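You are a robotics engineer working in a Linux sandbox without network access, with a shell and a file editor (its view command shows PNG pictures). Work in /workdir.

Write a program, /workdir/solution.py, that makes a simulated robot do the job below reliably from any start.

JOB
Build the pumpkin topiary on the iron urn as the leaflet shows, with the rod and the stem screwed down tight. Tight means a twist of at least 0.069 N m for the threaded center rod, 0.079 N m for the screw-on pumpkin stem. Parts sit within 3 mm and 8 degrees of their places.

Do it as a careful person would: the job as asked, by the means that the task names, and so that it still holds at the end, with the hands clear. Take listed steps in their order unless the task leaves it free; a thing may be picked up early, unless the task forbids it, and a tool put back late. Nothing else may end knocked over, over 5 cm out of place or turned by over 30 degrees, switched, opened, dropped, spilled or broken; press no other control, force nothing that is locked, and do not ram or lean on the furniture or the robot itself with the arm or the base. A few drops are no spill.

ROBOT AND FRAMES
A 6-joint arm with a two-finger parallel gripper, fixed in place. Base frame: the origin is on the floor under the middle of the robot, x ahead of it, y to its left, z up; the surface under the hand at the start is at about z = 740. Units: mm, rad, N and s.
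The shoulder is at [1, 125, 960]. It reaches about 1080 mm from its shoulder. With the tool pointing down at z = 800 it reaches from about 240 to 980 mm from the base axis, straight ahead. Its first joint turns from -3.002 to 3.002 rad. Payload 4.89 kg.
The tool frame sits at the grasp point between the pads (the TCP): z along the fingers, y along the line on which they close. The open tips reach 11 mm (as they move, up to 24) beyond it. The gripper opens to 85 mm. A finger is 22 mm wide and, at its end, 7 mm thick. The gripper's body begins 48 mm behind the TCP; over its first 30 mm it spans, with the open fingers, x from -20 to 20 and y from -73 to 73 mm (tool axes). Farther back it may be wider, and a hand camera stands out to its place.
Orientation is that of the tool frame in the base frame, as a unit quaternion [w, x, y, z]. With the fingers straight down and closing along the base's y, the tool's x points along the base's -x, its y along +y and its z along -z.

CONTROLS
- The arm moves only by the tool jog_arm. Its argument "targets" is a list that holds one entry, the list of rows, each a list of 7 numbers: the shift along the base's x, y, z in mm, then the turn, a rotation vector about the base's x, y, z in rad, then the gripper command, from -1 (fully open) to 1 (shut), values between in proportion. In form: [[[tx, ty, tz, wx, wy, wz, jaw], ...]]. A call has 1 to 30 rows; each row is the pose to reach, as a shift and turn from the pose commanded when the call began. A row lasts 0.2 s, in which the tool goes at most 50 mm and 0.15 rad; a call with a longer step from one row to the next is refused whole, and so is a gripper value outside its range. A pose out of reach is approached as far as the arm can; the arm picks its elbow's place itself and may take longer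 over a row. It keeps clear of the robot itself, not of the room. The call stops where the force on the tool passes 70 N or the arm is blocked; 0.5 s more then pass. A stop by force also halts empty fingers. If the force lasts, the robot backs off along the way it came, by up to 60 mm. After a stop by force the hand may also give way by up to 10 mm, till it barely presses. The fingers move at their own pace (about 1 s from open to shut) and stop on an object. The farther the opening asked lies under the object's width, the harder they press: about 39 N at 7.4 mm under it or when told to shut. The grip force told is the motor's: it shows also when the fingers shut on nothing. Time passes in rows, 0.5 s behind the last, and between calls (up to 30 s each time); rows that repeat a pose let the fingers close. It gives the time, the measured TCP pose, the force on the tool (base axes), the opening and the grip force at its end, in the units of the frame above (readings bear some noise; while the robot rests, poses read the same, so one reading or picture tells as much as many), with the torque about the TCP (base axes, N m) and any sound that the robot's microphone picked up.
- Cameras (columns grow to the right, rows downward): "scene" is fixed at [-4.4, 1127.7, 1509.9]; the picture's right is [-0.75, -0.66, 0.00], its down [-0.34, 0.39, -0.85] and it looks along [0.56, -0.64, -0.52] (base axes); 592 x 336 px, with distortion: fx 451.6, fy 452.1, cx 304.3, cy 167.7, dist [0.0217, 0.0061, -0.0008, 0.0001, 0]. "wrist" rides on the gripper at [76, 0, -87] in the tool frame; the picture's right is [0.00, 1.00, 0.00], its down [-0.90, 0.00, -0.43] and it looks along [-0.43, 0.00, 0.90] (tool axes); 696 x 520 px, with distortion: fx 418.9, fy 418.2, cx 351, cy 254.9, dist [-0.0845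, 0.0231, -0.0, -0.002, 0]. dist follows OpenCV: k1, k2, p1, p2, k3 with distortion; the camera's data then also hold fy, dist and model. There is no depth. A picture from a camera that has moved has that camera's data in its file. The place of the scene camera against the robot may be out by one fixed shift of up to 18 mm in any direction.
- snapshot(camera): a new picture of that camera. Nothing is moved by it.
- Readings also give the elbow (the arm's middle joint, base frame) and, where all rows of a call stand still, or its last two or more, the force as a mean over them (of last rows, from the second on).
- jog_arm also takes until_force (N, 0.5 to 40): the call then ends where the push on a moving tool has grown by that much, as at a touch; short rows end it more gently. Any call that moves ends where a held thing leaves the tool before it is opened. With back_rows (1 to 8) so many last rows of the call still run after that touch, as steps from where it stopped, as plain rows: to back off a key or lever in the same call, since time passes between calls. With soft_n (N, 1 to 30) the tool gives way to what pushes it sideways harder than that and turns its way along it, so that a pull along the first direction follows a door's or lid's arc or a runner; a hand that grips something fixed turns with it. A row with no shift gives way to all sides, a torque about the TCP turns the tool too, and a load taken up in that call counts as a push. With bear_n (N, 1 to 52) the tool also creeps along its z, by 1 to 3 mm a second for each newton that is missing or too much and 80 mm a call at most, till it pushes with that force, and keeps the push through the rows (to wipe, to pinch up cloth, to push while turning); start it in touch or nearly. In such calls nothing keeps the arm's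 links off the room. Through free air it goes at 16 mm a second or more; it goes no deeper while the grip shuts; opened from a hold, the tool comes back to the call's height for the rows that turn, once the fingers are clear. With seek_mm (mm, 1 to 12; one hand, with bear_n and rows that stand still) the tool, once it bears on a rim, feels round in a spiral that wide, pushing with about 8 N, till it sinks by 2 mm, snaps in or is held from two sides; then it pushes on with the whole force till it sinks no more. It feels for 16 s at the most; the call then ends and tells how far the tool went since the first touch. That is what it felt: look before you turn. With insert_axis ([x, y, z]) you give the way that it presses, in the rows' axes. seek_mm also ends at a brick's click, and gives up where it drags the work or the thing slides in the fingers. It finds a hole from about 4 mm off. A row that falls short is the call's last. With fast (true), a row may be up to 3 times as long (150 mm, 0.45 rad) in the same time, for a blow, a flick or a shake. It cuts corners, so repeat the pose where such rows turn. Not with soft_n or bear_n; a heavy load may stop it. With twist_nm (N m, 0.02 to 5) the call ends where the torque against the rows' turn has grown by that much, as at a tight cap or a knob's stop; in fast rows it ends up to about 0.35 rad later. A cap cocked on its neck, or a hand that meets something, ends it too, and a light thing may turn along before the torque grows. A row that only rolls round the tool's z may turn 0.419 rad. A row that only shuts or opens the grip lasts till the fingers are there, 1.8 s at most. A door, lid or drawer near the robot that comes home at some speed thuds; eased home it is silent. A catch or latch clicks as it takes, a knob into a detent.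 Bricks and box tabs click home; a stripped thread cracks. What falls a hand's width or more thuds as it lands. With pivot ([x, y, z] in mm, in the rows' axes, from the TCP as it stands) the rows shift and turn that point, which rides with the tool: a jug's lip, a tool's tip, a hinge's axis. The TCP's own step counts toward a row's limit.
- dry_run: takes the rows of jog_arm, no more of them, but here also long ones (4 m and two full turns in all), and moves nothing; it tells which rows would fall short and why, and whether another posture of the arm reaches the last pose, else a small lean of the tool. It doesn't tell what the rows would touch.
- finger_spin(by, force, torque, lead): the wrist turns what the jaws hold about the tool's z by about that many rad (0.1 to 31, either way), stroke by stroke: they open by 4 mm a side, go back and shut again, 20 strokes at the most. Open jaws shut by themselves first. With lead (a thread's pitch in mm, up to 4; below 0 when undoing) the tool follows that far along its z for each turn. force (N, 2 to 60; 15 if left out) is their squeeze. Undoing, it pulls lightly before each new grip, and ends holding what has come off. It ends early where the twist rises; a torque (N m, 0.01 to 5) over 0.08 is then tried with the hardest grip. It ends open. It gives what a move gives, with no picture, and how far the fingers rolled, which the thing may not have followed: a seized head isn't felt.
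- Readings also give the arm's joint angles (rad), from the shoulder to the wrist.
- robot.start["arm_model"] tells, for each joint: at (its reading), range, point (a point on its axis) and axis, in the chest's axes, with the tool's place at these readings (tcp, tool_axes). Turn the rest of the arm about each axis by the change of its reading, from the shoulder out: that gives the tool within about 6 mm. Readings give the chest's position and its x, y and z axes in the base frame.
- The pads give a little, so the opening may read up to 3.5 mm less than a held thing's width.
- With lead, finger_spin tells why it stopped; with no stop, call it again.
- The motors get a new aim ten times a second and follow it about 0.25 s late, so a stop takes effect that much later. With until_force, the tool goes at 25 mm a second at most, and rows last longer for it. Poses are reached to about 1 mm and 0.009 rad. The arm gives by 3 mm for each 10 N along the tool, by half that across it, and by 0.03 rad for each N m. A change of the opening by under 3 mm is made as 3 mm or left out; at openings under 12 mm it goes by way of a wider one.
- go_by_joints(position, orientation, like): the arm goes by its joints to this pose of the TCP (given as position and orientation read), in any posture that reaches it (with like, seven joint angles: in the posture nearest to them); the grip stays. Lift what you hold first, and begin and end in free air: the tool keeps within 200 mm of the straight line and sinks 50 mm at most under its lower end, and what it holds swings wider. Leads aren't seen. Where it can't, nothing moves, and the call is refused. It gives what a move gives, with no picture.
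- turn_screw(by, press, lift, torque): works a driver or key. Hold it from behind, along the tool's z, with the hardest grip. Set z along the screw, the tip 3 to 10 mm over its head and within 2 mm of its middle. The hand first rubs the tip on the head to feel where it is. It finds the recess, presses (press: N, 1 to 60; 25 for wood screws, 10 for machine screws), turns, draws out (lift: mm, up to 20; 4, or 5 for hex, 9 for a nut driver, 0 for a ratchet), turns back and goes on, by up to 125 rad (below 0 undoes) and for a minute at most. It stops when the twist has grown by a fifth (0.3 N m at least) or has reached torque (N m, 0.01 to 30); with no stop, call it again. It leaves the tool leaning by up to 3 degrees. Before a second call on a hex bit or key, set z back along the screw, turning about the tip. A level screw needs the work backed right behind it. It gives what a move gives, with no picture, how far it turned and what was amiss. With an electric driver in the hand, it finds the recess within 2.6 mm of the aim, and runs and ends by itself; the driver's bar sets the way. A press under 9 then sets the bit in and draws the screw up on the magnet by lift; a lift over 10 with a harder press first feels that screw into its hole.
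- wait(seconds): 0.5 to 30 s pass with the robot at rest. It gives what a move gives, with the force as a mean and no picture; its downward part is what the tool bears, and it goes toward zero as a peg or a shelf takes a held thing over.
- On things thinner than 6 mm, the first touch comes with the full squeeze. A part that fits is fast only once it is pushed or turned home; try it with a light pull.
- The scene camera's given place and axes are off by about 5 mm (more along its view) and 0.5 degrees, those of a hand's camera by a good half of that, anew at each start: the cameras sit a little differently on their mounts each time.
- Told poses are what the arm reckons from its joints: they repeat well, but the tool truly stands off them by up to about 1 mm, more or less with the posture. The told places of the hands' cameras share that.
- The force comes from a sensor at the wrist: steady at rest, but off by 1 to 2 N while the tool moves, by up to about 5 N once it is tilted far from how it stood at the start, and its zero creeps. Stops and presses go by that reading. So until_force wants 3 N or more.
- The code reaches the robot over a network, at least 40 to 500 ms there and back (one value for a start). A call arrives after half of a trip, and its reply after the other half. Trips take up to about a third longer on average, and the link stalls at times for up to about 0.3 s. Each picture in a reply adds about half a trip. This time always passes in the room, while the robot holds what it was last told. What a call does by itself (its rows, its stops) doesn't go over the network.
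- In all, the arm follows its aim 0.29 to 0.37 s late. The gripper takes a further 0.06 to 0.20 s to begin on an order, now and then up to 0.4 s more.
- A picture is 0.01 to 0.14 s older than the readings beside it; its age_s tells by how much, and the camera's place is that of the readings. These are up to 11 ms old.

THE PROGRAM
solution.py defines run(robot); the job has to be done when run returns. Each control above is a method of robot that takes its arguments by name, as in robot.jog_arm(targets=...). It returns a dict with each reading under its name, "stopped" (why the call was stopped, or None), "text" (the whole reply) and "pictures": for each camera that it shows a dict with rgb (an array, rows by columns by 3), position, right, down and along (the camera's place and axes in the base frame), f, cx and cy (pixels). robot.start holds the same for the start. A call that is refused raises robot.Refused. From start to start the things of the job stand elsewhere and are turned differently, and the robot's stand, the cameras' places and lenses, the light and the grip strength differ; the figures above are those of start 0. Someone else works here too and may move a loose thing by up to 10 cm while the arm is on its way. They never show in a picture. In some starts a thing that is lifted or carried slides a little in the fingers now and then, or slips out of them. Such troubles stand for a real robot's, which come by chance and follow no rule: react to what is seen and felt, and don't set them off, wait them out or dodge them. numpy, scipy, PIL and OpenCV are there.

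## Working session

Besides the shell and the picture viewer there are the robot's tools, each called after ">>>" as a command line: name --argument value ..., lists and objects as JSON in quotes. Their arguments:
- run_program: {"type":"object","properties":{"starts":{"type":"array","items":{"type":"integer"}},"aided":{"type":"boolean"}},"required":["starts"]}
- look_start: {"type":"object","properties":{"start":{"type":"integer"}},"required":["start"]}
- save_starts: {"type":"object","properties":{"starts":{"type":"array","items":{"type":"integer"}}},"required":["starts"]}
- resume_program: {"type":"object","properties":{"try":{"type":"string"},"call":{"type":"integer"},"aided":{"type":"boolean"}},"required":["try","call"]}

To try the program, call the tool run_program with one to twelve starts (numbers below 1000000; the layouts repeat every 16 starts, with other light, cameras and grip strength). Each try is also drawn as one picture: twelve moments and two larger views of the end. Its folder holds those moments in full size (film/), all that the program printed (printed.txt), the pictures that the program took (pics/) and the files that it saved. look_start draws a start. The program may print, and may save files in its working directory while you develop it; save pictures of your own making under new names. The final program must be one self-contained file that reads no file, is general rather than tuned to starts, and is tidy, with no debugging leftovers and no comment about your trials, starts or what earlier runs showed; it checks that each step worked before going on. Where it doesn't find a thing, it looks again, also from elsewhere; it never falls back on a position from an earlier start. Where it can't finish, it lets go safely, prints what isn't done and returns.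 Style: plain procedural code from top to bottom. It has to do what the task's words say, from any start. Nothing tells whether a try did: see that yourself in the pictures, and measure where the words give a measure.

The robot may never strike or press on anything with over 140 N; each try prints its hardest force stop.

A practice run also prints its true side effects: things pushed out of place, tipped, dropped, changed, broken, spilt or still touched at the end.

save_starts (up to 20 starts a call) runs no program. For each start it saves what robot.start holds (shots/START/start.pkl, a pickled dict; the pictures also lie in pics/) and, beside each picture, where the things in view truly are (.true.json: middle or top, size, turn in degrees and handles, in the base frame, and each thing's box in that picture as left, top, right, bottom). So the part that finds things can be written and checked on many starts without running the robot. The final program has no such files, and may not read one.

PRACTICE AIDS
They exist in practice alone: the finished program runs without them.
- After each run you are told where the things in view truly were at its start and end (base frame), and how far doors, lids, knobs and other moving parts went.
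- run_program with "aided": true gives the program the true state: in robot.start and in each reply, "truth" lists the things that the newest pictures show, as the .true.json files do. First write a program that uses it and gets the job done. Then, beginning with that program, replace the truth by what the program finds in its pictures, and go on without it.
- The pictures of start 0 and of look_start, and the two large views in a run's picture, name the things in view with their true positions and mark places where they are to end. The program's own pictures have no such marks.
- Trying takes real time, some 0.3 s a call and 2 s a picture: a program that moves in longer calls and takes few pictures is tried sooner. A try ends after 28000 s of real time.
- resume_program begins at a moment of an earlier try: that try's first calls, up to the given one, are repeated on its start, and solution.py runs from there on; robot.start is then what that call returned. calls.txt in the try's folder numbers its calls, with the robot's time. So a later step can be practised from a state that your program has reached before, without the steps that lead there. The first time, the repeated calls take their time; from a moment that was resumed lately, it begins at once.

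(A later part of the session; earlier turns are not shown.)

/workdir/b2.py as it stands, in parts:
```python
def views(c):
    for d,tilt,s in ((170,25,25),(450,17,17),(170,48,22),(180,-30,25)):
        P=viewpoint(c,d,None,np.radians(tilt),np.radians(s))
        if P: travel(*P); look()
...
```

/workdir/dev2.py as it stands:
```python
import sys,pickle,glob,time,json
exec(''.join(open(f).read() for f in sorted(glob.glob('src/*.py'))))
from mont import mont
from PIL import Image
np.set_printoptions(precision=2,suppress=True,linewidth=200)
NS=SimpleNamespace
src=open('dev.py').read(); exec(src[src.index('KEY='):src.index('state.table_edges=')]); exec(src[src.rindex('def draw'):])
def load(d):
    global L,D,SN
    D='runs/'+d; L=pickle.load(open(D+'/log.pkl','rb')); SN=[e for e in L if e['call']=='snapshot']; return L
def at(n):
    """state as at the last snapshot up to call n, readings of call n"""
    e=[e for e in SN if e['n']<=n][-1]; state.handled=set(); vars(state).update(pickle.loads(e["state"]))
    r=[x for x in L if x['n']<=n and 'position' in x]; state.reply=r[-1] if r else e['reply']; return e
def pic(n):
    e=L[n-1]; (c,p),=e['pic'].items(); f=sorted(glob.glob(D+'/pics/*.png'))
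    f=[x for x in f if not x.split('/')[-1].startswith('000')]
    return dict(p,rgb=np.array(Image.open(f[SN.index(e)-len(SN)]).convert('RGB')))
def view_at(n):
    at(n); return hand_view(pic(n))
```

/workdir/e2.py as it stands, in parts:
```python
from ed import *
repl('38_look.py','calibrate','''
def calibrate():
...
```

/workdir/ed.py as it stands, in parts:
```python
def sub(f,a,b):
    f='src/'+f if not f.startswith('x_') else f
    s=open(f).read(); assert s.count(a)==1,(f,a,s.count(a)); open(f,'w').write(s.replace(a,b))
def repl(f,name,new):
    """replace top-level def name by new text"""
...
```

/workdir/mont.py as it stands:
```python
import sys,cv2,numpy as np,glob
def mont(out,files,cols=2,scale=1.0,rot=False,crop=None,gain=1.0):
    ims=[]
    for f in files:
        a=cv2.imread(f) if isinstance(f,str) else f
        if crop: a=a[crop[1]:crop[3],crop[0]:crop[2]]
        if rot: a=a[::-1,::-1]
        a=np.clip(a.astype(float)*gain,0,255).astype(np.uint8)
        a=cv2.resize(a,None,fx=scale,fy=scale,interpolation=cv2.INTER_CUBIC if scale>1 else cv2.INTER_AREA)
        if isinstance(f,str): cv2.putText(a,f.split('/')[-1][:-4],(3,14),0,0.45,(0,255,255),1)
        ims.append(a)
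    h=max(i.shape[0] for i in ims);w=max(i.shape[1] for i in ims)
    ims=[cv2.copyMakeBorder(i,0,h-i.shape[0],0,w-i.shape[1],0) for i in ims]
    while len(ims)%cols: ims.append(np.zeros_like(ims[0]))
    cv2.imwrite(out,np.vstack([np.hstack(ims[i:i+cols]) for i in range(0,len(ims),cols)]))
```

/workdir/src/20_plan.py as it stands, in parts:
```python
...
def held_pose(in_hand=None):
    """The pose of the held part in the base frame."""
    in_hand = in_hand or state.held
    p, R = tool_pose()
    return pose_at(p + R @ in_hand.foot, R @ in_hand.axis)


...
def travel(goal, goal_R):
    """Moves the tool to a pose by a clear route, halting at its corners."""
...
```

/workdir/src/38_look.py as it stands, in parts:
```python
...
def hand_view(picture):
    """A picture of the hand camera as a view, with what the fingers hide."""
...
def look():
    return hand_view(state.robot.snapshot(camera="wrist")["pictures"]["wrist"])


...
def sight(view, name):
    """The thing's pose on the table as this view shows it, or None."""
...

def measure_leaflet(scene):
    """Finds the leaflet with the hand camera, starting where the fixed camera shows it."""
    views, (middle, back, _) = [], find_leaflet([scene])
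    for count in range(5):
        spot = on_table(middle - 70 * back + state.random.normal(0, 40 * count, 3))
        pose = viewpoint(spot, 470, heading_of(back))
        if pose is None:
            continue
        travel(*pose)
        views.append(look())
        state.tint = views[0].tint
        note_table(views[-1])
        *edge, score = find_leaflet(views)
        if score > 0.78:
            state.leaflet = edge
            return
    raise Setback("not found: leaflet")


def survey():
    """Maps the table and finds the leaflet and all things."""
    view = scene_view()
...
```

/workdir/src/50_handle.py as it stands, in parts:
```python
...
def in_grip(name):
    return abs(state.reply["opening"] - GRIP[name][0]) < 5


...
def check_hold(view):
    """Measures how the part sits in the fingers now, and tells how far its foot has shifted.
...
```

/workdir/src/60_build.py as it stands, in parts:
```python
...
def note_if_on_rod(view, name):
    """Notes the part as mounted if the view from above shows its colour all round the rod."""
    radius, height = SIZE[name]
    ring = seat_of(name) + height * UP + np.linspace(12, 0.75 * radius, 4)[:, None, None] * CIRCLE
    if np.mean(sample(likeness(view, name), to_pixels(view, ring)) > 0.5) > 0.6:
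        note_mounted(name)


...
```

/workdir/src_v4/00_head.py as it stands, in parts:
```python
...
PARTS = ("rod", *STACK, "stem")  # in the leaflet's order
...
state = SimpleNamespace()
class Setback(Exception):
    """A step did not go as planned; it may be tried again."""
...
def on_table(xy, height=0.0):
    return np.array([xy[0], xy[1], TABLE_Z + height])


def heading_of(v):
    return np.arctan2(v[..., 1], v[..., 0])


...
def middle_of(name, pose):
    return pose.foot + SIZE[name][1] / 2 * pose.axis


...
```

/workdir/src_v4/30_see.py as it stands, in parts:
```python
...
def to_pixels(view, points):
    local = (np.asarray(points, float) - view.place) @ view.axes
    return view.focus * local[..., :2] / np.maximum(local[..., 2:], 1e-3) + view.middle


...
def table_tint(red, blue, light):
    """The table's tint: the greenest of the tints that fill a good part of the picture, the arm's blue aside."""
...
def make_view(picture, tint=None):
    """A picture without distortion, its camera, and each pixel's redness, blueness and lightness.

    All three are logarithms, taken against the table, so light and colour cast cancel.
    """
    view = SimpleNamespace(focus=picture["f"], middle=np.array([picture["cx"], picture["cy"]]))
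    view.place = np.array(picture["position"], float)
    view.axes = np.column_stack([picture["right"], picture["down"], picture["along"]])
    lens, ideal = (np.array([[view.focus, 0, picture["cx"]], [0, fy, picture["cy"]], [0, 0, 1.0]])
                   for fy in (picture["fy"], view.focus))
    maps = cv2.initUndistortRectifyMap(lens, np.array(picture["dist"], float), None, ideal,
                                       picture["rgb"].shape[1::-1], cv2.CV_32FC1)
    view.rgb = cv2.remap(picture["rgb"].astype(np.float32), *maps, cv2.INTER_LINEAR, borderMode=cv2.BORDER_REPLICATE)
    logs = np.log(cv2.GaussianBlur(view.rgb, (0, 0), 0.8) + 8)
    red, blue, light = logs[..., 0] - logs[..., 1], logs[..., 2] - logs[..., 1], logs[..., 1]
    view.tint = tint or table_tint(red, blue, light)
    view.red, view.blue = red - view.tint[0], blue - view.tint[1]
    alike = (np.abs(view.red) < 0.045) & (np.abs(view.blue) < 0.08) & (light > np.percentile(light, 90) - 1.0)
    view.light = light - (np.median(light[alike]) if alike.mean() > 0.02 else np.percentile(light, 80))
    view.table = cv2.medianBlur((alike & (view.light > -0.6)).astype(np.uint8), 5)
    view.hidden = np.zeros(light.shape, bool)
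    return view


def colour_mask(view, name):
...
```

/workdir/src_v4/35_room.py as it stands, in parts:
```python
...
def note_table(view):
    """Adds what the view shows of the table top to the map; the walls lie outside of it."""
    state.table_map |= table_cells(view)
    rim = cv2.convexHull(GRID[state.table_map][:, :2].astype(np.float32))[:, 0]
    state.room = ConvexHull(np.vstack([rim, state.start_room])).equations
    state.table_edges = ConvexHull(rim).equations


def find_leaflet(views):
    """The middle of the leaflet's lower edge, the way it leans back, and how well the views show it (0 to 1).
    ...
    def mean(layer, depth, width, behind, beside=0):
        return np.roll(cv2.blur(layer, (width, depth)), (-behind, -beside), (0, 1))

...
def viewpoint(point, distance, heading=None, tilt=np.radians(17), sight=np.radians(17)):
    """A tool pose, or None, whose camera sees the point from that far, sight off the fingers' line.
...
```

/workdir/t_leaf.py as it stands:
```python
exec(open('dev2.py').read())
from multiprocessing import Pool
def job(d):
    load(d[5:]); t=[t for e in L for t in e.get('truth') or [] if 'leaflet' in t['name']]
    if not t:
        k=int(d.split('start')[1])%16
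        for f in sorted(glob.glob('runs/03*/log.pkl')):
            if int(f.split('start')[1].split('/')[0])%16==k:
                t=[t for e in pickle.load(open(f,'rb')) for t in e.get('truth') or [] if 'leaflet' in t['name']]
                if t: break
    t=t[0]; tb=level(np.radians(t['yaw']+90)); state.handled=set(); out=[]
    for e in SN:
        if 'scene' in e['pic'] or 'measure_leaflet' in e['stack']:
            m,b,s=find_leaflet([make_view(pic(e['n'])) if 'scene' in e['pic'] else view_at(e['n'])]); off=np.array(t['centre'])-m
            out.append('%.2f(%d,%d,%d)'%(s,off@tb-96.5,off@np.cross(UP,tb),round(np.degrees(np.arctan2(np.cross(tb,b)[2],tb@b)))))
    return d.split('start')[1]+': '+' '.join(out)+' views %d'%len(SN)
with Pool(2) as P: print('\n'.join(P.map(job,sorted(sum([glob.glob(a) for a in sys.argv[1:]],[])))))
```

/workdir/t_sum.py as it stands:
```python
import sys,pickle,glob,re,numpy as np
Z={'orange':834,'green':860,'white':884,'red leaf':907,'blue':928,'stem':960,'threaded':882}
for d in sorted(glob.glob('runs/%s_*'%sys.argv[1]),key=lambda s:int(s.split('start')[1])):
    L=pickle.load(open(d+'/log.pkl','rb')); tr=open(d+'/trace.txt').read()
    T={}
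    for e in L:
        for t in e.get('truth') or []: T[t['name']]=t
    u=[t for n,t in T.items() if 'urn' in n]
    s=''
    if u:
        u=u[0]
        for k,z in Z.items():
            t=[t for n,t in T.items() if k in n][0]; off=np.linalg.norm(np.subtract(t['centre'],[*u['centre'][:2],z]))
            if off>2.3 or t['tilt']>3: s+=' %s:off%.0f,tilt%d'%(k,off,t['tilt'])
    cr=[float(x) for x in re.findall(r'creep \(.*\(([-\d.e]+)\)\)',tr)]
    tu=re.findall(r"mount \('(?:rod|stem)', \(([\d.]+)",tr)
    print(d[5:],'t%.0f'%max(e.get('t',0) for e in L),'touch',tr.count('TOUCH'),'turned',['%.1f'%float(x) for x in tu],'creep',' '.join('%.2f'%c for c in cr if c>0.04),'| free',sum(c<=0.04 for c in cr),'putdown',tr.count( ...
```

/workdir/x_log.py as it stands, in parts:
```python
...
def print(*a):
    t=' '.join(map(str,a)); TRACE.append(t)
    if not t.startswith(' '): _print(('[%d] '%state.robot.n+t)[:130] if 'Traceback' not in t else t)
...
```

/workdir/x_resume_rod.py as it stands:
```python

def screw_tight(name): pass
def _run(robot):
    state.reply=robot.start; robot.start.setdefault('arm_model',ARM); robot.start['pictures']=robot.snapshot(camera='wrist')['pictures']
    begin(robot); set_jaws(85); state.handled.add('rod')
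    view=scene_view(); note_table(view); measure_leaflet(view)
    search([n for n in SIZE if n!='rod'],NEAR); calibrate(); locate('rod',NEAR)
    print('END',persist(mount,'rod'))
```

>>> run_program --starts '[96,97,98,99,100,101,102,103,104,105,106,107]' --aided true

```text
start 96: the program ran to its end; ended at 764 s after 305 calls; force stops 0; side effects: none; picture: runs/043_start96/film.png
truly, at the start (base frame, mm): cast iron urn middle [655.0, 389.0, 780.0], turned 179.0 degrees; large orange stacking pumpkin middle [715.0, 553.0, 762.0], turned -163.0 degrees; green leaf collar middle [711.0, 74.0, 744.0], turned -53.0 degrees; medium white stacking pumpkin middle [854.0, 77.0, 759.0], turned 33.0 degrees; red leaf collar middle [816.0, 498.0, 744.0], turned -83.0 degrees; small blue stacking pumpkin middle [687.0, 664.0, 756.0], turned -15.0 degrees; threaded center rod middle [739.0, 191.0, 815.0], turned -96.0 degrees; screw-on pumpkin stem middle [563.0, 254.0, 750.0], turned -100.0 degrees; rod holder middle [739.0, 191.0, 757.0], turned -96.0 degrees
truly, at the end (base frame, mm): cast iron urn middle [655.0, 389.0, 780.0], turned 179.0 degrees; large orange stacking pumpkin middle [654.0, 390.0, 834.0], turned -138.0 degrees; green leaf collar middle [655.0, 390.0, 860.0], turned -56.0 degrees; medium white stacking pumpkin middle [655.0, 390.0, 884.0], turned 43.0 degrees; red leaf collar middle [655.0, 389.0, 907.0], turned -43.0 degrees; small blue stacking pumpkin middle [655.0, 390.0, 928.0], turned -93.0 degrees; screw-on pumpkin stem middle [655.0, 389.0, 960.0], turned -100.0 degrees; rod holder middle [739.0, 191.0, 757.0], turned -96.0 degrees

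start 97: the program ran to its end; ended at 765 s after 329 calls; force stops 0; side effects: none; picture: runs/043_start97/film.png
truly, at the start (base frame, mm): cast iron urn middle [624.0, 531.0, 780.0], turned 105.0 degrees; large orange stacking pumpkin middle [817.0, 699.0, 762.0], turned -25.0 degrees; green leaf collar middle [774.0, 480.0, 744.0], turned 58.0 degrees; medium white stacking pumpkin middle [809.0, 269.0, 759.0], turned -163.0 degrees; red leaf collar middle [565.0, 308.0, 744.0], turned -50.0 degrees; small blue stacking pumpkin middle [759.0, 578.0, 756.0], turned -75.0 degrees; threaded center rod middle [720.0, 287.0, 815.0], turned -71.0 degrees; screw-on pumpkin stem middle [648.0, 437.0, 750.0], turned -147.0 degrees
truly, at the end (base frame, mm): cast iron urn middle [624.0, 531.0, 780.0], turned 105.0 degrees; large orange stacking pumpkin middle [623.0, 531.0, 834.0], turned 30.0 degrees; green leaf collar middle [624.0, 531.0, 860.0], turned 83.0 degrees; medium white stacking pumpkin middle [624.0, 532.0, 884.0], turned -142.0 degrees; red leaf collar middle [624.0, 532.0, 907.0], turned 20.0 degrees; small blue stacking pumpkin middle [623.0, 531.0, 928.0], turned -36.0 degrees; screw-on pumpkin stem middle [624.0, 531.0, 960.0], turned 139.0 degrees
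[184] setback: stopped on the way (stopped in row 14: the held thing left the tool; the commanded pose is now the measured one)

start 98: the program ran to its end; ended at 737 s after 313 calls; force stops 0; side effects: none; picture: runs/043_start98/film.png
truly, at the start (base frame, mm): cast iron urn middle [719.0, -323.0, 780.0], turned 177.0 degrees; large orange stacking pumpkin middle [922.0, -162.0, 762.0], turned 139.0 degrees; green leaf collar middle [494.0, -522.0, 744.0], turned 52.0 degrees; medium white stacking pumpkin middle [668.0, -624.0, 759.0], turned 42.0 degrees; red leaf collar middle [575.0, -260.0, 744.0], turned -127.0 degrees; small blue stacking pumpkin middle [658.0, -185.0, 756.0], turned -99.0 degrees; threaded center rod middle [673.0, -466.0, 815.0], turned -136.0 degrees; screw-on pumpkin stem middle [509.0, -400.0, 750.0], turned 0.0 degrees; rod holder middle [673.0, -466.0, 757.0], turned -136.0 degrees
truly, at the end (base frame, mm): cast iron urn middle [792.0, -374.0, 780.0], turned -180.0 degrees; large orange stacking pumpkin middle [793.0, -374.0, 834.0], turned 109.0 degrees; green leaf collar middle [792.0, -374.0, 860.0], turned 122.0 degrees; medium white stacking pumpkin middle [792.0, -374.0, 884.0], turned 46.0 degrees; red leaf collar middle [792.0, -374.0, 907.0], turned -63.0 degrees; small blue stacking pumpkin middle [792.0, -374.0, 928.0], turned -50.0 degrees; screw-on pumpkin stem middle [792.0, -374.0, 960.0], turned -159.0 degrees; topiary leaflet middle [976.0, -451.0, 873.0], turned -130.0 degrees; rod holder middle [673.0, -466.0, 757.0], turned -136.0 degrees

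start 99: the program ran to its end; ended at 827 s after 330 calls; force stops 0; side effects: none; picture: runs/043_start99/film.png
truly, at the start (base frame, mm): cast iron urn middle [511.0, 432.0, 780.0], turned -122.0 degrees; large orange stacking pumpkin middle [622.0, 570.0, 762.0], turned -142.0 degrees; green leaf collar middle [637.0, 172.0, 744.0], turned 16.0 degrees; medium white stacking pumpkin middle [548.0, 270.0, 759.0], turned -80.0 degrees; red leaf collar middle [833.0, 620.0, 744.0], turned 35.0 degrees; small blue stacking pumpkin middle [673.0, 387.0, 756.0], turned -108.0 degrees; threaded center rod middle [689.0, 266.0, 815.0], turned -97.0 degrees; screw-on pumpkin stem middle [531.0, 165.0, 750.0], turned -61.0 degrees; rod holder middle [689.0, 266.0, 757.0], turned -97.0 degrees
truly, at the end (base frame, mm): cast iron urn middle [510.0, 432.0, 780.0], turned -122.0 degrees; large orange stacking pumpkin middle [511.0, 431.0, 834.0], turned -112.0 degrees; green leaf collar middle [511.0, 431.0, 860.0], turned 36.0 degrees; medium white stacking pumpkin middle [511.0, 431.0, 884.0], turned -85.0 degrees; red leaf collar middle [511.0, 432.0, 907.0], turned 174.0 degrees; small blue stacking pumpkin middle [510.0, 432.0, 928.0], turned -139.0 degrees; screw-on pumpkin stem middle [510.0, 432.0, 960.0], turned -88.0 degrees
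[12] setback: not found: leaflet
[26] setback: not found: leaflet

start 100: the program ran to its end; ended at 696 s after 318 calls; force stops 0; side effects: none; picture: runs/043_start100/film.png
truly, at the start (base frame, mm): cast iron urn middle [524.0, 262.0, 780.0], turned -111.0 degrees; large orange stacking pumpkin middle [633.0, 563.0, 762.0], turned 40.0 degrees; green leaf collar middle [674.0, -2.0, 744.0], turned 133.0 degrees; medium white stacking pumpkin middle [757.0, 286.0, 759.0], turned -68.0 degrees; red leaf collar middle [675.0, 316.0, 744.0], turned 108.0 degrees; small blue stacking pumpkin middle [611.0, 464.0, 756.0], turned -52.0 degrees; threaded center rod middle [752.0, 132.0, 815.0], turned -110.0 degrees; screw-on pumpkin stem middle [605.0, 111.0, 750.0], turned 89.0 degrees; rod holder middle [752.0, 132.0, 757.0], turned -110.0 degrees; topiary leaflet middle [942.0, 216.0, 873.0], turned -86.0 degrees
truly, at the end (base frame, mm): cast iron urn middle [523.0, 265.0, 780.0], turned -114.0 degrees; large orange stacking pumpkin middle [523.0, 266.0, 834.0], turned 20.0 degrees; green leaf collar middle [523.0, 265.0, 860.0], turned 177.0 degrees; medium white stacking pumpkin middle [523.0, 265.0, 884.0], turned -3.0 degrees; red leaf collar middle [523.0, 266.0, 907.0], turned 156.0 degrees; small blue stacking pumpkin middle [523.0, 265.0, 928.0], turned 2.0 degrees; screw-on pumpkin stem middle [523.0, 265.0, 960.0], turned -114.0 degrees

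start 101: the program ran to its end; ended at 758 s after 322 calls; force stops 0; side effects: none; picture: runs/043_start101/film.png
truly, at the start (base frame, mm): cast iron urn middle [823.0, 343.0, 780.0], turned 171.0 degrees; large orange stacking pumpkin middle [714.0, 529.0, 762.0], turned -99.0 degrees; green leaf collar middle [701.0, 362.0, 744.0], turned -170.0 degrees; medium white stacking pumpkin middle [711.0, 65.0, 759.0], turned -41.0 degrees; red leaf collar middle [638.0, 199.0, 744.0], turned -96.0 degrees; small blue stacking pumpkin middle [728.0, 270.0, 756.0], turned -98.0 degrees; threaded center rod middle [868.0, 174.0, 815.0], turned -91.0 degrees; screw-on pumpkin stem middle [942.0, 240.0, 750.0], turned -77.0 degrees
truly, at the end (base frame, mm): cast iron urn middle [823.0, 343.0, 780.0], turned 170.0 degrees; large orange stacking pumpkin middle [824.0, 343.0, 834.0], turned -114.0 degrees; green leaf collar middle [823.0, 344.0, 860.0], turned -155.0 degrees; medium white stacking pumpkin middle [824.0, 343.0, 884.0], turned 29.0 degrees; red leaf collar middle [823.0, 344.0, 907.0], turned -27.0 degrees; small blue stacking pumpkin middle [823.0, 343.0, 928.0], turned -119.0 degrees; screw-on pumpkin stem middle [823.0, 343.0, 960.0], turned -136.0 degrees; topiary leaflet middle [1085.0, 335.0, 873.0], turned -91.0 degrees; rod holder middle [868.0, 174.0, 757.0], turned -91.0 degrees

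start 102: the program ran to its end; ended at 752 s after 312 calls; force stops 0; side effects: none; picture: runs/043_start102/film.png
truly, at the start (base frame, mm): cast iron urn middle [731.0, 350.0, 780.0], turned -70.0 degrees; large orange stacking pumpkin middle [838.0, 493.0, 762.0], turned -175.0 degrees; green leaf collar middle [802.0, -8.0, 744.0], turned 21.0 degrees; medium white stacking pumpkin middle [617.0, 219.0, 759.0], turned 131.0 degrees; red leaf collar middle [743.0, 499.0, 744.0], turned -34.0 degrees; small blue stacking pumpkin middle [653.0, 472.0, 756.0], turned 163.0 degrees; threaded center rod middle [713.0, 92.0, 815.0], turned -111.0 degrees; screw-on pumpkin stem middle [853.0, 320.0, 750.0], turned 21.0 degrees
truly, at the end (base frame, mm): cast iron urn middle [731.0, 350.0, 780.0], turned -71.0 degrees; large orange stacking pumpkin middle [731.0, 349.0, 834.0], turned -165.0 degrees; green leaf collar middle [731.0, 350.0, 860.0], turned 60.0 degrees; medium white stacking pumpkin middle [731.0, 350.0, 884.0], turned 170.0 degrees; red leaf collar middle [730.0, 350.0, 907.0], turned -69.0 degrees; small blue stacking pumpkin middle [730.0, 350.0, 928.0], turned 155.0 degrees; screw-on pumpkin stem middle [731.0, 350.0, 960.0], turned -82.0 degrees; topiary leaflet middle [995.0, 268.0, 873.0], turned -90.0 degrees

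start 103: the program ran to its end; ended at 808 s after 322 calls; force stops 0; side effects: none; picture: runs/043_start103/film.png
truly, at the start (base frame, mm): cast iron urn middle [647.0, 196.0, 780.0], turned -159.0 degrees; large orange stacking pumpkin middle [811.0, 337.0, 762.0], turned -76.0 degrees; green leaf collar middle [640.0, 379.0, 744.0], turned 10.0 degrees; medium white stacking pumpkin middle [819.0, 573.0, 759.0], turned -123.0 degrees; red leaf collar middle [866.0, 433.0, 744.0], turned -138.0 degrees; small blue stacking pumpkin middle [710.0, 596.0, 756.0], turned 115.0 degrees; threaded center rod middle [803.0, 190.0, 815.0], turned -83.0 degrees; screw-on pumpkin stem middle [897.0, 349.0, 750.0], turned 22.0 degrees
truly, at the end (base frame, mm): cast iron urn middle [647.0, 196.0, 780.0], turned -159.0 degrees; large orange stacking pumpkin middle [647.0, 197.0, 834.0], turned -135.0 degrees; green leaf collar middle [647.0, 197.0, 860.0], turned -36.0 degrees; medium white stacking pumpkin middle [648.0, 197.0, 884.0], turned 102.0 degrees; red leaf collar middle [647.0, 197.0, 907.0], turned -50.0 degrees; small blue stacking pumpkin middle [647.0, 197.0, 928.0], turned -171.0 degrees; screw-on pumpkin stem middle [647.0, 196.0, 960.0], turned 32.0 degrees; rod holder middle [803.0, 190.0, 757.0], turned -83.0 degrees

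start 104: the program ran to its end; ended at 711 s after 324 calls; force stops 0; side effects: none; picture: runs/043_start104/film.png
truly, at the start (base frame, mm): cast iron urn middle [541.0, 303.0, 780.0], turned -65.0 degrees; large orange stacking pumpkin middle [857.0, 665.0, 762.0], turned 163.0 degrees; green leaf collar middle [491.0, 181.0, 744.0], turned 110.0 degrees; medium white stacking pumpkin middle [706.0, 130.0, 759.0], turned -18.0 degrees; red leaf collar middle [748.0, 607.0, 744.0], turned 128.0 degrees; small blue stacking pumpkin middle [566.0, 428.0, 756.0], turned 65.0 degrees; threaded center rod middle [800.0, 388.0, 815.0], turned -101.0 degrees; screw-on pumpkin stem middle [800.0, 238.0, 750.0], turned 94.0 degrees
truly, at the end (base frame, mm): cast iron urn middle [541.0, 303.0, 780.0], turned -65.0 degrees; large orange stacking pumpkin middle [541.0, 303.0, 834.0], turned -68.0 degrees; green leaf collar middle [542.0, 302.0, 860.0], turned 95.0 degrees; medium white stacking pumpkin middle [541.0, 303.0, 884.0], turned 11.0 degrees; red leaf collar middle [541.0, 303.0, 907.0], turned -123.0 degrees; small blue stacking pumpkin middle [541.0, 303.0, 928.0], turned 94.0 degrees; screw-on pumpkin stem middle [541.0, 303.0, 960.0], turned -90.0 degrees

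start 105: the program ran to its end; ended at 884 s after 412 calls; force stops 0; side effects: none; picture: runs/043_start105/film.png
truly, at the start (base frame, mm): cast iron urn middle [755.0, 549.0, 780.0], turned 85.0 degrees; large orange stacking pumpkin middle [866.0, 630.0, 762.0], turned 122.0 degrees; green leaf collar middle [734.0, 342.0, 744.0], turned -99.0 degrees; medium white stacking pumpkin middle [906.0, 399.0, 759.0], turned -149.0 degrees; red leaf collar middle [615.0, 614.0, 744.0], turned -62.0 degrees; small blue stacking pumpkin middle [561.0, 469.0, 756.0], turned 22.0 degrees; threaded center rod middle [869.0, 283.0, 815.0], turned -65.0 degrees; screw-on pumpkin stem middle [618.0, 348.0, 750.0], turned -154.0 degrees; rod holder middle [869.0, 283.0, 757.0], turned -65.0 degrees
truly, at the end (base frame, mm): cast iron urn middle [755.0, 549.0, 780.0], turned 85.0 degrees; large orange stacking pumpkin middle [756.0, 549.0, 834.0], turned 128.0 degrees; green leaf collar middle [755.0, 548.0, 860.0], turned -119.0 degrees; medium white stacking pumpkin middle [755.0, 549.0, 884.0], turned -145.0 degrees; red leaf collar middle [754.0, 549.0, 907.0], turned -48.0 degrees; small blue stacking pumpkin middle [755.0, 548.0, 928.0], turned 71.0 degrees; screw-on pumpkin stem middle [755.0, 549.0, 960.0], turned 126.0 degrees; topiary leaflet middle [1069.0, 387.0, 873.0], turned -90.0 degrees; rod holder middle [869.0, 283.0, 757.0], turned -65.0 degrees

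start 106: the program ran to its end; ended at 727 s after 307 calls; force stops 0; side effects: none; picture: runs/043_start106/film.png
truly, at the start (base frame, mm): cast iron urn middle [717.0, 517.0, 780.0], turned -103.0 degrees; large orange stacking pumpkin middle [744.0, 649.0, 762.0], turned 81.0 degrees; green leaf collar middle [524.0, 296.0, 744.0], turned -51.0 degrees; medium white stacking pumpkin middle [713.0, 71.0, 759.0], turned -20.0 degrees; red leaf collar middle [582.0, 409.0, 744.0], turned 109.0 degrees; small blue stacking pumpkin middle [818.0, 359.0, 756.0], turned 42.0 degrees; threaded center rod middle [701.0, 247.0, 815.0], turned -122.0 degrees; screw-on pumpkin stem middle [495.0, 197.0, 750.0], turned 108.0 degrees
truly, at the end (base frame, mm): cast iron urn middle [635.0, 506.0, 780.0], turned -100.0 degrees; large orange stacking pumpkin middle [635.0, 506.0, 834.0], turned 117.0 degrees; green leaf collar middle [635.0, 506.0, 860.0], turned -111.0 degrees; medium white stacking pumpkin middle [635.0, 506.0, 884.0], turned -111.0 degrees; red leaf collar middle [635.0, 505.0, 907.0], turned 94.0 degrees; small blue stacking pumpkin middle [634.0, 506.0, 928.0], turned 51.0 degrees; screw-on pumpkin stem middle [635.0, 506.0, 960.0], turned -113.0 degrees

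start 107: the program ran to its end; ended at 776 s after 314 calls; force stops 0; side effects: none; picture: runs/043_start107/film.png
truly, at the start (base frame, mm): cast iron urn middle [728.0, 362.0, 780.0], turned -124.0 degrees; large orange stacking pumpkin middle [627.0, 582.0, 762.0], turned -127.0 degrees; green leaf collar middle [701.0, -80.0, 744.0], turned -138.0 degrees; medium white stacking pumpkin middle [688.0, 209.0, 759.0], turned 29.0 degrees; red leaf collar middle [676.0, 490.0, 744.0], turned 6.0 degrees; small blue stacking pumpkin middle [845.0, 432.0, 756.0], turned -120.0 degrees; threaded center rod middle [803.0, 156.0, 815.0], turned -123.0 degrees; screw-on pumpkin stem middle [868.0, 264.0, 750.0], turned 146.0 degrees
truly, at the end (base frame, mm): cast iron urn middle [728.0, 362.0, 780.0], turned -124.0 degrees; large orange stacking pumpkin middle [728.0, 363.0, 834.0], turned -147.0 degrees; green leaf collar middle [728.0, 363.0, 860.0], turned -52.0 degrees; medium white stacking pumpkin middle [728.0, 363.0, 884.0], turned 69.0 degrees; red leaf collar middle [728.0, 363.0, 907.0], turned -14.0 degrees; small blue stacking pumpkin middle [729.0, 362.0, 928.0], turned -90.0 degrees; screw-on pumpkin stem middle [728.0, 362.0, 960.0], turned 146.0 degrees; rod holder middle [803.0, 156.0, 757.0], turned -123.0 degrees
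```

```bash
cd /workdir && python3 t_sum.py 043
```

```text
043_start96 t764 touch 11 turned ['38.6', '38.4'] creep 0.12 0.13 | free 0 putdown 0 
043_start97 t765 touch 11 turned ['37.9', '38.4'] creep 0.12 0.13 | free 1 putdown 0 
043_start98 t737 touch 11 turned ['38.2', '38.3'] creep 0.12 0.13 | free 0 putdown 0 
043_start99 t827 touch 11 turned ['37.9', '38.6'] creep 0.13 0.13 | free 0 putdown 0 
043_start100 t696 touch 20 turned ['37.9', '38.8'] creep 0.12 0.13 | free 0 putdown 0 
043_start101 t758 touch 11 turned ['38.1', '38.1'] creep 0.12 0.13 | free 0 putdown 0 
043_start102 t752 touch 12 turned ['37.6', '38.2'] creep 0.13 0.13 | free 0 putdown 1 
043_start103 t808 touch 12 turned ['37.6', '38.7'] creep 0.12 0.13 | free 0 putdown 1 
043_start104 t711 touch 11 turned ['38.2', '38.4'] creep 0.13 0.13 | free 0 putdown 0 
043_start105 t884 touch 11 turned ['37.9', '38.7'] creep 0.12 0.11 0.13 | free 5 putdown 0 
043_start106 t727 touch 11 turned ['38.2', '38.4'] creep 0.14 0.15 | free 0 putdown 0 
043_start107 t776 touch 11 turned ['37.9', '38.5'] creep 0.12 0.13 | free 1 putdown 0 
```

```bash
cd /workdir && python3 t_leaf.py 'runs/043_*' && cat > t_l99.py <<'E'
exec(open('dev2.py').read())
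load('043_start99'); ims=[]
es=[e for e in SN if 'scene' in e['pic'] or 'measure_leaflet' in e['stack']]
for e in (es[0],es[1],es[3],es[-1]):
    v=make_view(pic(e['n'])) if 'scene' in e['pic'] else view_at(e['n'])
    print(e['n'],v.tint)
    a=np.clip(v.rgb,0,255).astype(np.uint8); m=np.dstack([colour_mask(v,'white')*255,v.table*160,v.table*0]).astype(np.uint8)
    ims.append(np.vstack([cv2.resize(x,(400,280)) for x in (a,m)]))
Image.fromarray(np.hstack(ims)).save('leaf99.png')
E
python3 t_l99.py
```

```text
100: 0.94(0,9,0) 0.90(-1,0,1) views 41
101: 0.93(-5,8,0) 0.90(3,-9,-1) views 43
102: 0.90(11,-2,0) 0.96(1,3,0) views 40
103: 0.93(-17,0,1) 0.90(3,-1,0) views 40
104: 0.94(0,-13,-1) 0.92(-3,-9,0) views 44
105: 0.90(10,12,0) 0.94(-5,-3,0) views 40
106: 0.95(0,-5,1) 0.92(2,0,0) views 40
107: 0.94(-21,-9,0) 0.90(-3,4,1) views 39
96: 0.94(-14,-8,1) 0.91(-2,-6,0) views 38
97: 0.93(8,3,1) 0.92(-3,-1,0) 0.93(8,3,1) views 42
98: 0.92(-11,16,0) 0.91(-1,1,0) views 41
99: 0.93(7,6,1) 0.64(-1,-5,-1) 0.81(5,0,0) 0.71(3,0,-1) 0.64(567,69,-176) 0.64(588,-106,-170) 0.93(7,6,1) 0.67(0,-4,0) 0.65(-1,0,-1) 0.71(5,0,0) 0.74(5,5,0) 0.63(567,69,-176) 0.93(7,6,1) 0.78(5,0,0) 0.79(5,0,0) views 52
1 (np.float64(-0.04499999999999999), np.float64(-0.15499999999999997))
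4 (np.float64(-0.02499999999999997), np.float64(-0.16499999999999998))
8 (np.float64(-0.02499999999999997), np.float64(-0.16499999999999998))
34 (np.float64(-0.02499999999999997), np.float64(-0.16499999999999998))
```

View /workdir/leaf99.png

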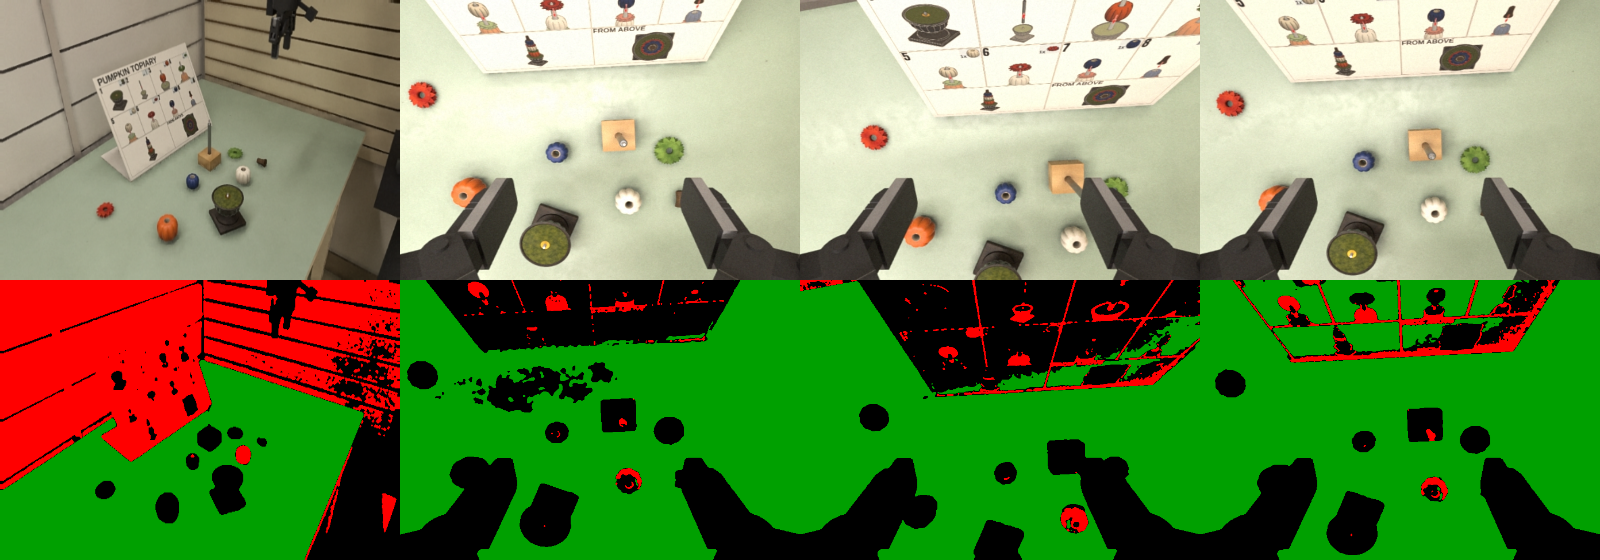

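```bash
cd /workdir && cat > t_exp.py <<'E'
exec(open('dev2.py').read())
load('043_start99')
for n in (4,34):
    v=view_at(n); b=cv2.GaussianBlur(v.rgb,(0,0),1.5)
    for lab,(x,y) in dict(paper=(500,40),paper2=(330,100),edge=(330,125),glare=(230,180),table=(560,240),table2=(330,470)).items():
        print(n,lab,b[y,x].round(),'%.2f %.2f %.2f'%(v.red[y,x],v.blue[y,x],v.light[y,x]))
out=[]
for d in sorted(glob.glob('runs/0[234]*_*')):
    try:
        load(d[5:]); e=[e for e in SN if 'wrist' in e['pic']][0]; rgb=pic(e['n'])['rgb']
    except Exception: continue
    out.append((int(np.percentile(rgb[...,1],60)),round(float((rgb.max(-1)>250).mean()),2),d.split('start')[1]))
D={k:(a,b) for a,b,k in out}; S=sorted((a,b,k) for k,(a,b) in D.items()); print(len(S),S[:5],S[len(S)//2],S[-12:])
E
python3 t_exp.py
```

```text
4 paper [169. 157. 148.] 0.09 0.11 -0.38
4 paper2 [255. 255. 245.] 0.02 0.12 0.13
4 edge [232. 231. 206.] 0.04 0.06 0.05
4 glare [254. 254. 233.] 0.02 0.08 0.13
4 table [216. 222. 186.] -0.00 -0.01 -0.00
4 table2 [221. 224. 194.] 0.02 0.03 0.01
34 paper [254. 252. 226.] 0.03 0.06 0.15
34 paper2 [254. 253. 227.] 0.03 0.06 0.16
34 edge [254. 252. 226.] 0.03 0.06 0.15
34 glare [247. 251. 222.] 0.01 0.05 0.15
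34 table [200. 205. 173.] -0.00 -0.00 -0.05
34 table2 [189. 191. 163.] 0.02 0.01 -0.12
103 [(120, 0.0, '15'), (129, 0.0, '46'), (131, 0.0, '10'), (131, 0.0, '71'), (134, 0.0, '18')] (159, 0.0, '14') [(187, 0.0, '67'), (188, 0.0, '16'), (188, 0.0, '4'), (189, 0.0, '19'), (190, 0.0, '79'), (191, 0.0, '58'), (191, 0.0, '88'), (194, 0.0, '101'), (196, 0.0, '56'), (197, 0.0, '93'), (198, 0.01, '87'), (233, 0.25, '99')]
```

```bash
cd /workdir && cat > t_exp2.py <<'E'
exec(open('dev2.py').read())
from multiprocessing import Pool
from collections import Counter
K={'urn':'cast','rod':'threaded','orange':'orange','green':'green','white':'white','red':'red leaf','blue':'blue','stem':'stem'}
def job(d):
    load(d[5:]); out=[]
    e0=[e for e in SN if 'wrist' in e['pic']][0]; base=np.percentile(pic(e0['n'])['rgb'][...,1],60)
    for level_ in LEVELS:
        g=1 if level_==0 else level_/base
        def P(n):
            p=pic(n); p['rgb']=np.clip(p['rgb']*g,0,255).astype(np.uint8); return p
        at(e0['n']); state.tint=None; v0=hand_view(P(e0['n'])); tint=v0.tint
        m,b,s=find_leaflet([v0]); at(SN[-1]['n']); out.append((level_,'leaf',s>0.78,bool(np.linalg.norm(m-state.leaflet[0])<20 and s>0.6),d))
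        for e in SN:
            k=e['stack'][-2]
            if k not in('search','sight_again','carry_over','thread_on'): continue
            at(e['n']); state.tint=tint; v=hand_view(P(e['n'])); T={n:t for n in K for t in e.get('truth') or [] if K[n] in t['name']}
            if k=='carry_over':
                if state.held.name in T and in_grip(state.held.name):
                    try: check_hold(v); ok=np.linalg.norm(middle_of(state.held.name,held_pose())-T[state.held.name]['centre'])<3.5
                    except Setback: ok=False
                    out.append((level_,'hold '+state.held.name,ok,ok,d))
            elif k=='thread_on':
                n=PARTS[len(state.mounted)]; note_if_on_rod(v,n); out.append((level_,'on '+n,n in state.mounted,True,d))
            else:
                for n,t in T.items():
                    if n in state.mounted or n in state.handled: continue
                    px=to_pixels(v,t['centre']); near=np.linalg.norm(v.tcp-t['centre'])<130
                    if k=='sight_again' and not (near and n==PARTS[len(state.mounted)]): continue
                    if k=='search' and not (60<px[0]<630 and 50<px[1]<330): continue
                    p=sight(v,n); out.append((level_,k[:3]+' '+n,p is not None and np.linalg.norm((middle_of(n,p)-t['centre'])[:2])<(4 if k!='search' else 25),p is None or np.linalg.norm((middle_of(n,p)-t['centre'])[:2])<(4 if k!='search' else 25),d))
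    return out
LEVELS=eval(sys.argv[1])
with Pool(2) as P: H=sum(P.map(job,sorted(sum([glob.glob(a) for a in sys.argv[2:]],[]))),[])
for lv in LEVELS:
    S=[h for h in H if h[0]==lv]; n=Counter(h[1] for h in S); ok=Counter(h[1] for h in S if h[2]); ok2=Counter(h[1] for h in S if h[3])
    print(lv,'; '.join('%s %d(%d)/%d'%(k,ok[k],ok2[k],n[k]) for k in sorted(n) if ok[k]<n[k]))
E
time python3 t_exp2.py '[0,90,220,235,255]' 'runs/043_*'
```

```text
0 leaf 11(12)/12
90 leaf 11(11)/12; sea stem 22(23)/23; sea white 13(14)/14
220 leaf 10(11)/12; sea blue 15(16)/16; sea orange 8(9)/9; sea stem 22(23)/23; sea urn 21(22)/22; sea white 12(14)/14; sig blue 13(14)/14; sig green 13(14)/14; sig orange 15(17)/17; sig red 12(13)/13; sig stem 13(14)/14; sig white 13(14)/14
235 leaf 3(10)/12; sea blue 15(16)/16; sea orange 8(9)/9; sea red 12(13)/13; sea stem 22(23)/23; sea white 13(14)/14; sig green 13(14)/14; sig orange 15(17)/17; sig red 12(13)/13; sig stem 13(14)/14; sig white 13(14)/14
255 hold orange 11(11)/12; hold white 12(12)/13; leaf 0(3)/12; sea green 12(14)/14; sea orange 8(9)/9; sea red 9(13)/13; sea rod 12(15)/15; sea urn 18(22)/22; sea white 11(14)/14; sig blue 13(14)/14; sig green 13(14)/14; sig orange 15(17)/17; sig red 12(13)/13; sig stem 13(14)/14; sig white 11(14)/14
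real	2m37.127s
user	4m59.304s
sys	0m1.956s
```

```bash
cd /workdir && cat > t_exp3.py <<'E'
exec(open('dev2.py').read())
for d in sorted(sum([glob.glob(a) for a in sys.argv[1:]],[])):
    load(d[5:]); e0=[e for e in SN if 'wrist' in e['pic']][0]; p0=pic(e0['n']); base=np.percentile(p0['rgb'][...,1],60); o=d[5:]+' %d'%base
    for lv in (base,220,235,255,280):
        p=dict(p0,rgb=np.clip(p0['rgb']*(lv/base),0,255).astype(np.uint8)); v=make_view(p); o+=' | %.3f %.3f'%v.tint
    print(o)
E
python3 t_exp3.py 'runs/043_*'
```

```text
043_start100 172 | -0.015 -0.195 | -0.015 -0.195 | -0.015 -0.205 | -0.015 -0.205 | -0.015 -0.205
043_start101 194 | -0.025 -0.195 | -0.025 -0.205 | -0.025 -0.205 | -0.025 -0.205 | -0.025 -0.215
043_start102 148 | 0.085 -0.215 | 0.015 -0.165 | 0.005 -0.195 | 0.005 -0.205 | 0.005 -0.005
043_start103 175 | -0.055 -0.085 | -0.055 -0.085 | -0.055 -0.085 | -0.055 -0.095 | -0.055 -0.095
043_start104 157 | -0.025 -0.125 | -0.025 -0.125 | -0.025 -0.125 | -0.035 -0.145 | -0.035 -0.155
043_start105 169 | -0.025 -0.155 | -0.025 -0.155 | -0.025 -0.155 | -0.035 -0.185 | -0.025 -0.185
043_start106 183 | -0.035 -0.165 | -0.035 -0.165 | -0.035 -0.165 | -0.035 -0.175 | -0.035 -0.185
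043_start107 151 | -0.055 -0.145 | -0.055 -0.145 | -0.055 -0.155 | -0.055 -0.165 | -0.055 -0.175
043_start96 168 | -0.035 -0.115 | -0.035 -0.125 | -0.035 -0.125 | -0.045 -0.145 | -0.045 -0.145
043_start97 144 | -0.105 -0.125 | -0.115 -0.125 | -0.115 -0.145 | -0.115 -0.145 | -0.115 -0.155
043_start98 171 | -0.045 -0.215 | -0.045 -0.215 | -0.045 -0.215 | -0.045 -0.215 | -0.045 -0.225
043_start99 233 | -0.025 -0.165 | -0.025 -0.165 | -0.025 -0.155 | -0.025 -0.175 | -0.025 -0.175
```

```bash
cd /workdir && cat > e6.py <<'E'
from ed import *
sub('30_see.py','''    view.tint = tint or table_tint(red, blue, light)
    view.red, view.blue = red - view.tint[0], blue - view.tint[1]
''','''    clipped = logs.max(-1) > np.log(256)
    view.tint = tint or table_tint(red[~clipped], blue[~clipped], light[~clipped])
    view.red, view.blue = red - view.tint[0], blue - view.tint[1]
    view.red[clipped] = np.maximum(view.red[clipped], 0)  # glare on the table has lost its tint
''')
sub('38_look.py','''        *edge, score = find_leaflet(views)
        if score > 0.78:
''','''        *edge, score = find_leaflet(views)
        agreed = np.linalg.norm(edge[0] - middle) < 60 and edge[1] @ back > 0.99
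        if score > (0.55 if agreed else 0.78):
''')
E
PYTHONPATH=. python3 e6.py && sed -i 's/<20 and s>0.6)/<20 and s>0.55)/' t_exp2.py && python3 t_exp3.py 'runs/043_start102' 'runs/043_start99' && python3 t_exp2.py '[0,220,235,255]' 'runs/043_*'
```

```text
043_start102 148 | 0.085 -0.215 | 0.085 -0.245 | 0.085 -0.255 | 0.085 -0.255 | 0.085 -0.255
043_start99 233 | -0.025 -0.165 | -0.025 -0.165 | -0.025 -0.165 | -0.025 -0.175 | -0.025 -0.185
0 leaf 11(12)/12
220 leaf 10(11)/12; sea white 12(14)/14
235 leaf 4(11)/12; sea red 12(13)/13; sea white 13(14)/14; sig white 13(14)/14
255 hold orange 11(11)/12; hold white 12(12)/13; leaf 0(2)/12; sea green 12(14)/14; sea orange 8(9)/9; sea red 8(13)/13; sea rod 12(15)/15; sea urn 17(22)/22; sea white 11(14)/14; sig red 12(13)/13; sig white 11(14)/14
```

```bash
cd /workdir && cat > e7.py <<'E'
from ed import *
repl('38_look.py','measure_leaflet','''
def measure_leaflet(scene):
    """Finds the leaflet with the hand camera, starting where the fixed camera shows it more roughly."""
    views, (middle, back, scene_score) = [], find_leaflet([scene])
    for count in range(5):
        spot = on_table(middle - 70 * back + state.random.normal(0, 40 * count, 3))
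        pose = viewpoint(spot, 470, heading_of(back))
        if pose is None:
            continue
        travel(*pose)
        views.append(look())
        state.tint = views[0].tint
        note_table(views[-1])
        *edge, score = find_leaflet(views)
        agreed = np.linalg.norm(edge[0] - middle) < 60 and edge[1] @ back > 0.99
        if score > (0.55 if agreed else 0.78):
            return edge
    if scene_score < 0.78:
        raise Setback("not found: leaflet")
    return middle, back
''')
sub('38_look.py','''    measure_leaflet(view)
''','''    state.leaflet = measure_leaflet(view)
''')
E
PYTHONPATH=. python3 e7.py && ./mk.sh && sed -i 's/note_table(view); measure_leaflet(view)/note_table(view); state.leaflet=measure_leaflet(view)/' x_resume_rod.py; df -h /workdir | tail -1
```

```text
/dev/vda        252G  6.8G   75G   9% /
```

>>> save_starts --starts '[1000,1001,1002,1003,1004,1005,1006,1007,1008,1009,1010,1011,1012,1013,1014,1015,1016,1017,1018,1019]'

```text
shots/1000: start.pkl, pics/000_scene.true.json, pics/000_wrist.true.json
shots/1001: start.pkl, pics/000_scene.true.json, pics/000_wrist.true.json
shots/1002: start.pkl, pics/000_scene.true.json, pics/000_wrist.true.json
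shots/1003: start.pkl, pics/000_scene.true.json, pics/000_wrist.true.json
shots/1004: start.pkl, pics/000_scene.true.json, pics/000_wrist.true.json
shots/1005: start.pkl, pics/000_scene.true.json, pics/000_wrist.true.json
shots/1006: start.pkl, pics/000_scene.true.json, pics/000_wrist.true.json
shots/1007: start.pkl, pics/000_scene.true.json, pics/000_wrist.true.json
shots/1008: start.pkl, pics/000_scene.true.json, pics/000_wrist.true.json
shots/1009: start.pkl, pics/000_scene.true.json, pics/000_wrist.true.json
shots/1010: start.pkl, pics/000_scene.true.json, pics/000_wrist.true.json
shots/1011: start.pkl, pics/000_scene.true.json, pics/000_wrist.true.json
shots/1012: start.pkl, pics/000_scene.true.json, pics/000_wrist.true.json
shots/1013: start.pkl, pics/000_scene.true.json, pics/000_wrist.true.json
shots/1014: start.pkl, pics/000_scene.true.json, pics/000_wrist.true.json
shots/1015: start.pkl, pics/000_scene.true.json, pics/000_wrist.true.json
shots/1016: start.pkl, pics/000_scene.true.json, pics/000_wrist.true.json
shots/1017: start.pkl, pics/000_scene.true.json, pics/000_wrist.true.json
shots/1018: start.pkl, pics/000_scene.true.json, pics/000_wrist.true.json
shots/1019: start.pkl, pics/000_scene.true.json, pics/000_wrist.true.json
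```

>>> save_starts --starts '[1020,1021,1022,1023,1024,1025,1026,1027,1028,1029,1030,1031,1032,1033,1034,1035,1036,1037,1038,1039]'

```text
shots/1020: start.pkl, pics/000_scene.true.json, pics/000_wrist.true.json
shots/1021: start.pkl, pics/000_scene.true.json, pics/000_wrist.true.json
shots/1022: start.pkl, pics/000_scene.true.json, pics/000_wrist.true.json
shots/1023: start.pkl, pics/000_scene.true.json, pics/000_wrist.true.json
shots/1024: start.pkl, pics/000_scene.true.json, pics/000_wrist.true.json
shots/1025: start.pkl, pics/000_scene.true.json, pics/000_wrist.true.json
shots/1026: start.pkl, pics/000_scene.true.json, pics/000_wrist.true.json
shots/1027: start.pkl, pics/000_scene.true.json, pics/000_wrist.true.json
shots/1028: start.pkl, pics/000_scene.true.json, pics/000_wrist.true.json
shots/1029: start.pkl, pics/000_scene.true.json, pics/000_wrist.true.json
shots/1030: start.pkl, pics/000_scene.true.json, pics/000_wrist.true.json
shots/1031: start.pkl, pics/000_scene.true.json, pics/000_wrist.true.json
shots/1032: start.pkl, pics/000_scene.true.json, pics/000_wrist.true.json
shots/1033: start.pkl, pics/000_scene.true.json, pics/000_wrist.true.json
shots/1034: start.pkl, pics/000_scene.true.json, pics/000_wrist.true.json
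shots/1035: start.pkl, pics/000_scene.true.json, pics/000_wrist.true.json
shots/1036: start.pkl, pics/000_scene.true.json, pics/000_wrist.true.json
shots/1037: start.pkl, pics/000_scene.true.json, pics/000_wrist.true.json
shots/1038: start.pkl, pics/000_scene.true.json, pics/000_wrist.true.json
shots/1039: start.pkl, pics/000_scene.true.json, pics/000_wrist.true.json
```

>>> save_starts --starts '[1040,1041,1042,1043,1044,1045,1046,1047,1048,1049,1050,1051,1052,1053,1054,1055,1056,1057,1058,1059]'

```text
shots/1040: start.pkl, pics/000_scene.true.json, pics/000_wrist.true.json
shots/1041: start.pkl, pics/000_scene.true.json, pics/000_wrist.true.json
shots/1042: start.pkl, pics/000_scene.true.json, pics/000_wrist.true.json
shots/1043: start.pkl, pics/000_scene.true.json, pics/000_wrist.true.json
shots/1044: start.pkl, pics/000_scene.true.json, pics/000_wrist.true.json
shots/1045: start.pkl, pics/000_scene.true.json, pics/000_wrist.true.json
shots/1046: start.pkl, pics/000_scene.true.json, pics/000_wrist.true.json
shots/1047: start.pkl, pics/000_scene.true.json, pics/000_wrist.true.json
shots/1048: start.pkl, pics/000_scene.true.json, pics/000_wrist.true.json
shots/1049: start.pkl, pics/000_scene.true.json, pics/000_wrist.true.json
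shots/1050: start.pkl, pics/000_scene.true.json, pics/000_wrist.true.json
shots/1051: start.pkl, pics/000_scene.true.json, pics/000_wrist.true.json
shots/1052: start.pkl, pics/000_scene.true.json, pics/000_wrist.true.json
shots/1053: start.pkl, pics/000_scene.true.json, pics/000_wrist.true.json
shots/1054: start.pkl, pics/000_scene.true.json, pics/000_wrist.true.json
shots/1055: start.pkl, pics/000_scene.true.json, pics/000_wrist.true.json
shots/1056: start.pkl, pics/000_scene.true.json, pics/000_wrist.true.json
shots/1057: start.pkl, pics/000_scene.true.json, pics/000_wrist.true.json
shots/1058: start.pkl, pics/000_scene.true.json, pics/000_wrist.true.json
shots/1059: start.pkl, pics/000_scene.true.json, pics/000_wrist.true.json
```

>>> save_starts --starts '[1060,1061,1062,1063,1064,1065,1066,1067,1068,1069,1070,1071,1072,1073,1074,1075,1076,1077,1078,1079]'

```text
shots/1060: start.pkl, pics/000_scene.true.json, pics/000_wrist.true.json
shots/1061: start.pkl, pics/000_scene.true.json, pics/000_wrist.true.json
shots/1062: start.pkl, pics/000_scene.true.json, pics/000_wrist.true.json
shots/1063: start.pkl, pics/000_scene.true.json, pics/000_wrist.true.json
shots/1064: start.pkl, pics/000_scene.true.json, pics/000_wrist.true.json
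shots/1065: start.pkl, pics/000_scene.true.json, pics/000_wrist.true.json
shots/1066: start.pkl, pics/000_scene.true.json, pics/000_wrist.true.json
shots/1067: start.pkl, pics/000_scene.true.json, pics/000_wrist.true.json
shots/1068: start.pkl, pics/000_scene.true.json, pics/000_wrist.true.json
shots/1069: start.pkl, pics/000_scene.true.json, pics/000_wrist.true.json
shots/1070: start.pkl, pics/000_scene.true.json, pics/000_wrist.true.json
shots/1071: start.pkl, pics/000_scene.true.json, pics/000_wrist.true.json
shots/1072: start.pkl, pics/000_scene.true.json, pics/000_wrist.true.json
shots/1073: start.pkl, pics/000_scene.true.json, pics/000_wrist.true.json
shots/1074: start.pkl, pics/000_scene.true.json, pics/000_wrist.true.json
shots/1075: start.pkl, pics/000_scene.true.json, pics/000_wrist.true.json
shots/1076: start.pkl, pics/000_scene.true.json, pics/000_wrist.true.json
shots/1077: start.pkl, pics/000_scene.true.json, pics/000_wrist.true.json
shots/1078: start.pkl, pics/000_scene.true.json, pics/000_wrist.true.json
shots/1079: start.pkl, pics/000_scene.true.json, pics/000_wrist.true.json
```

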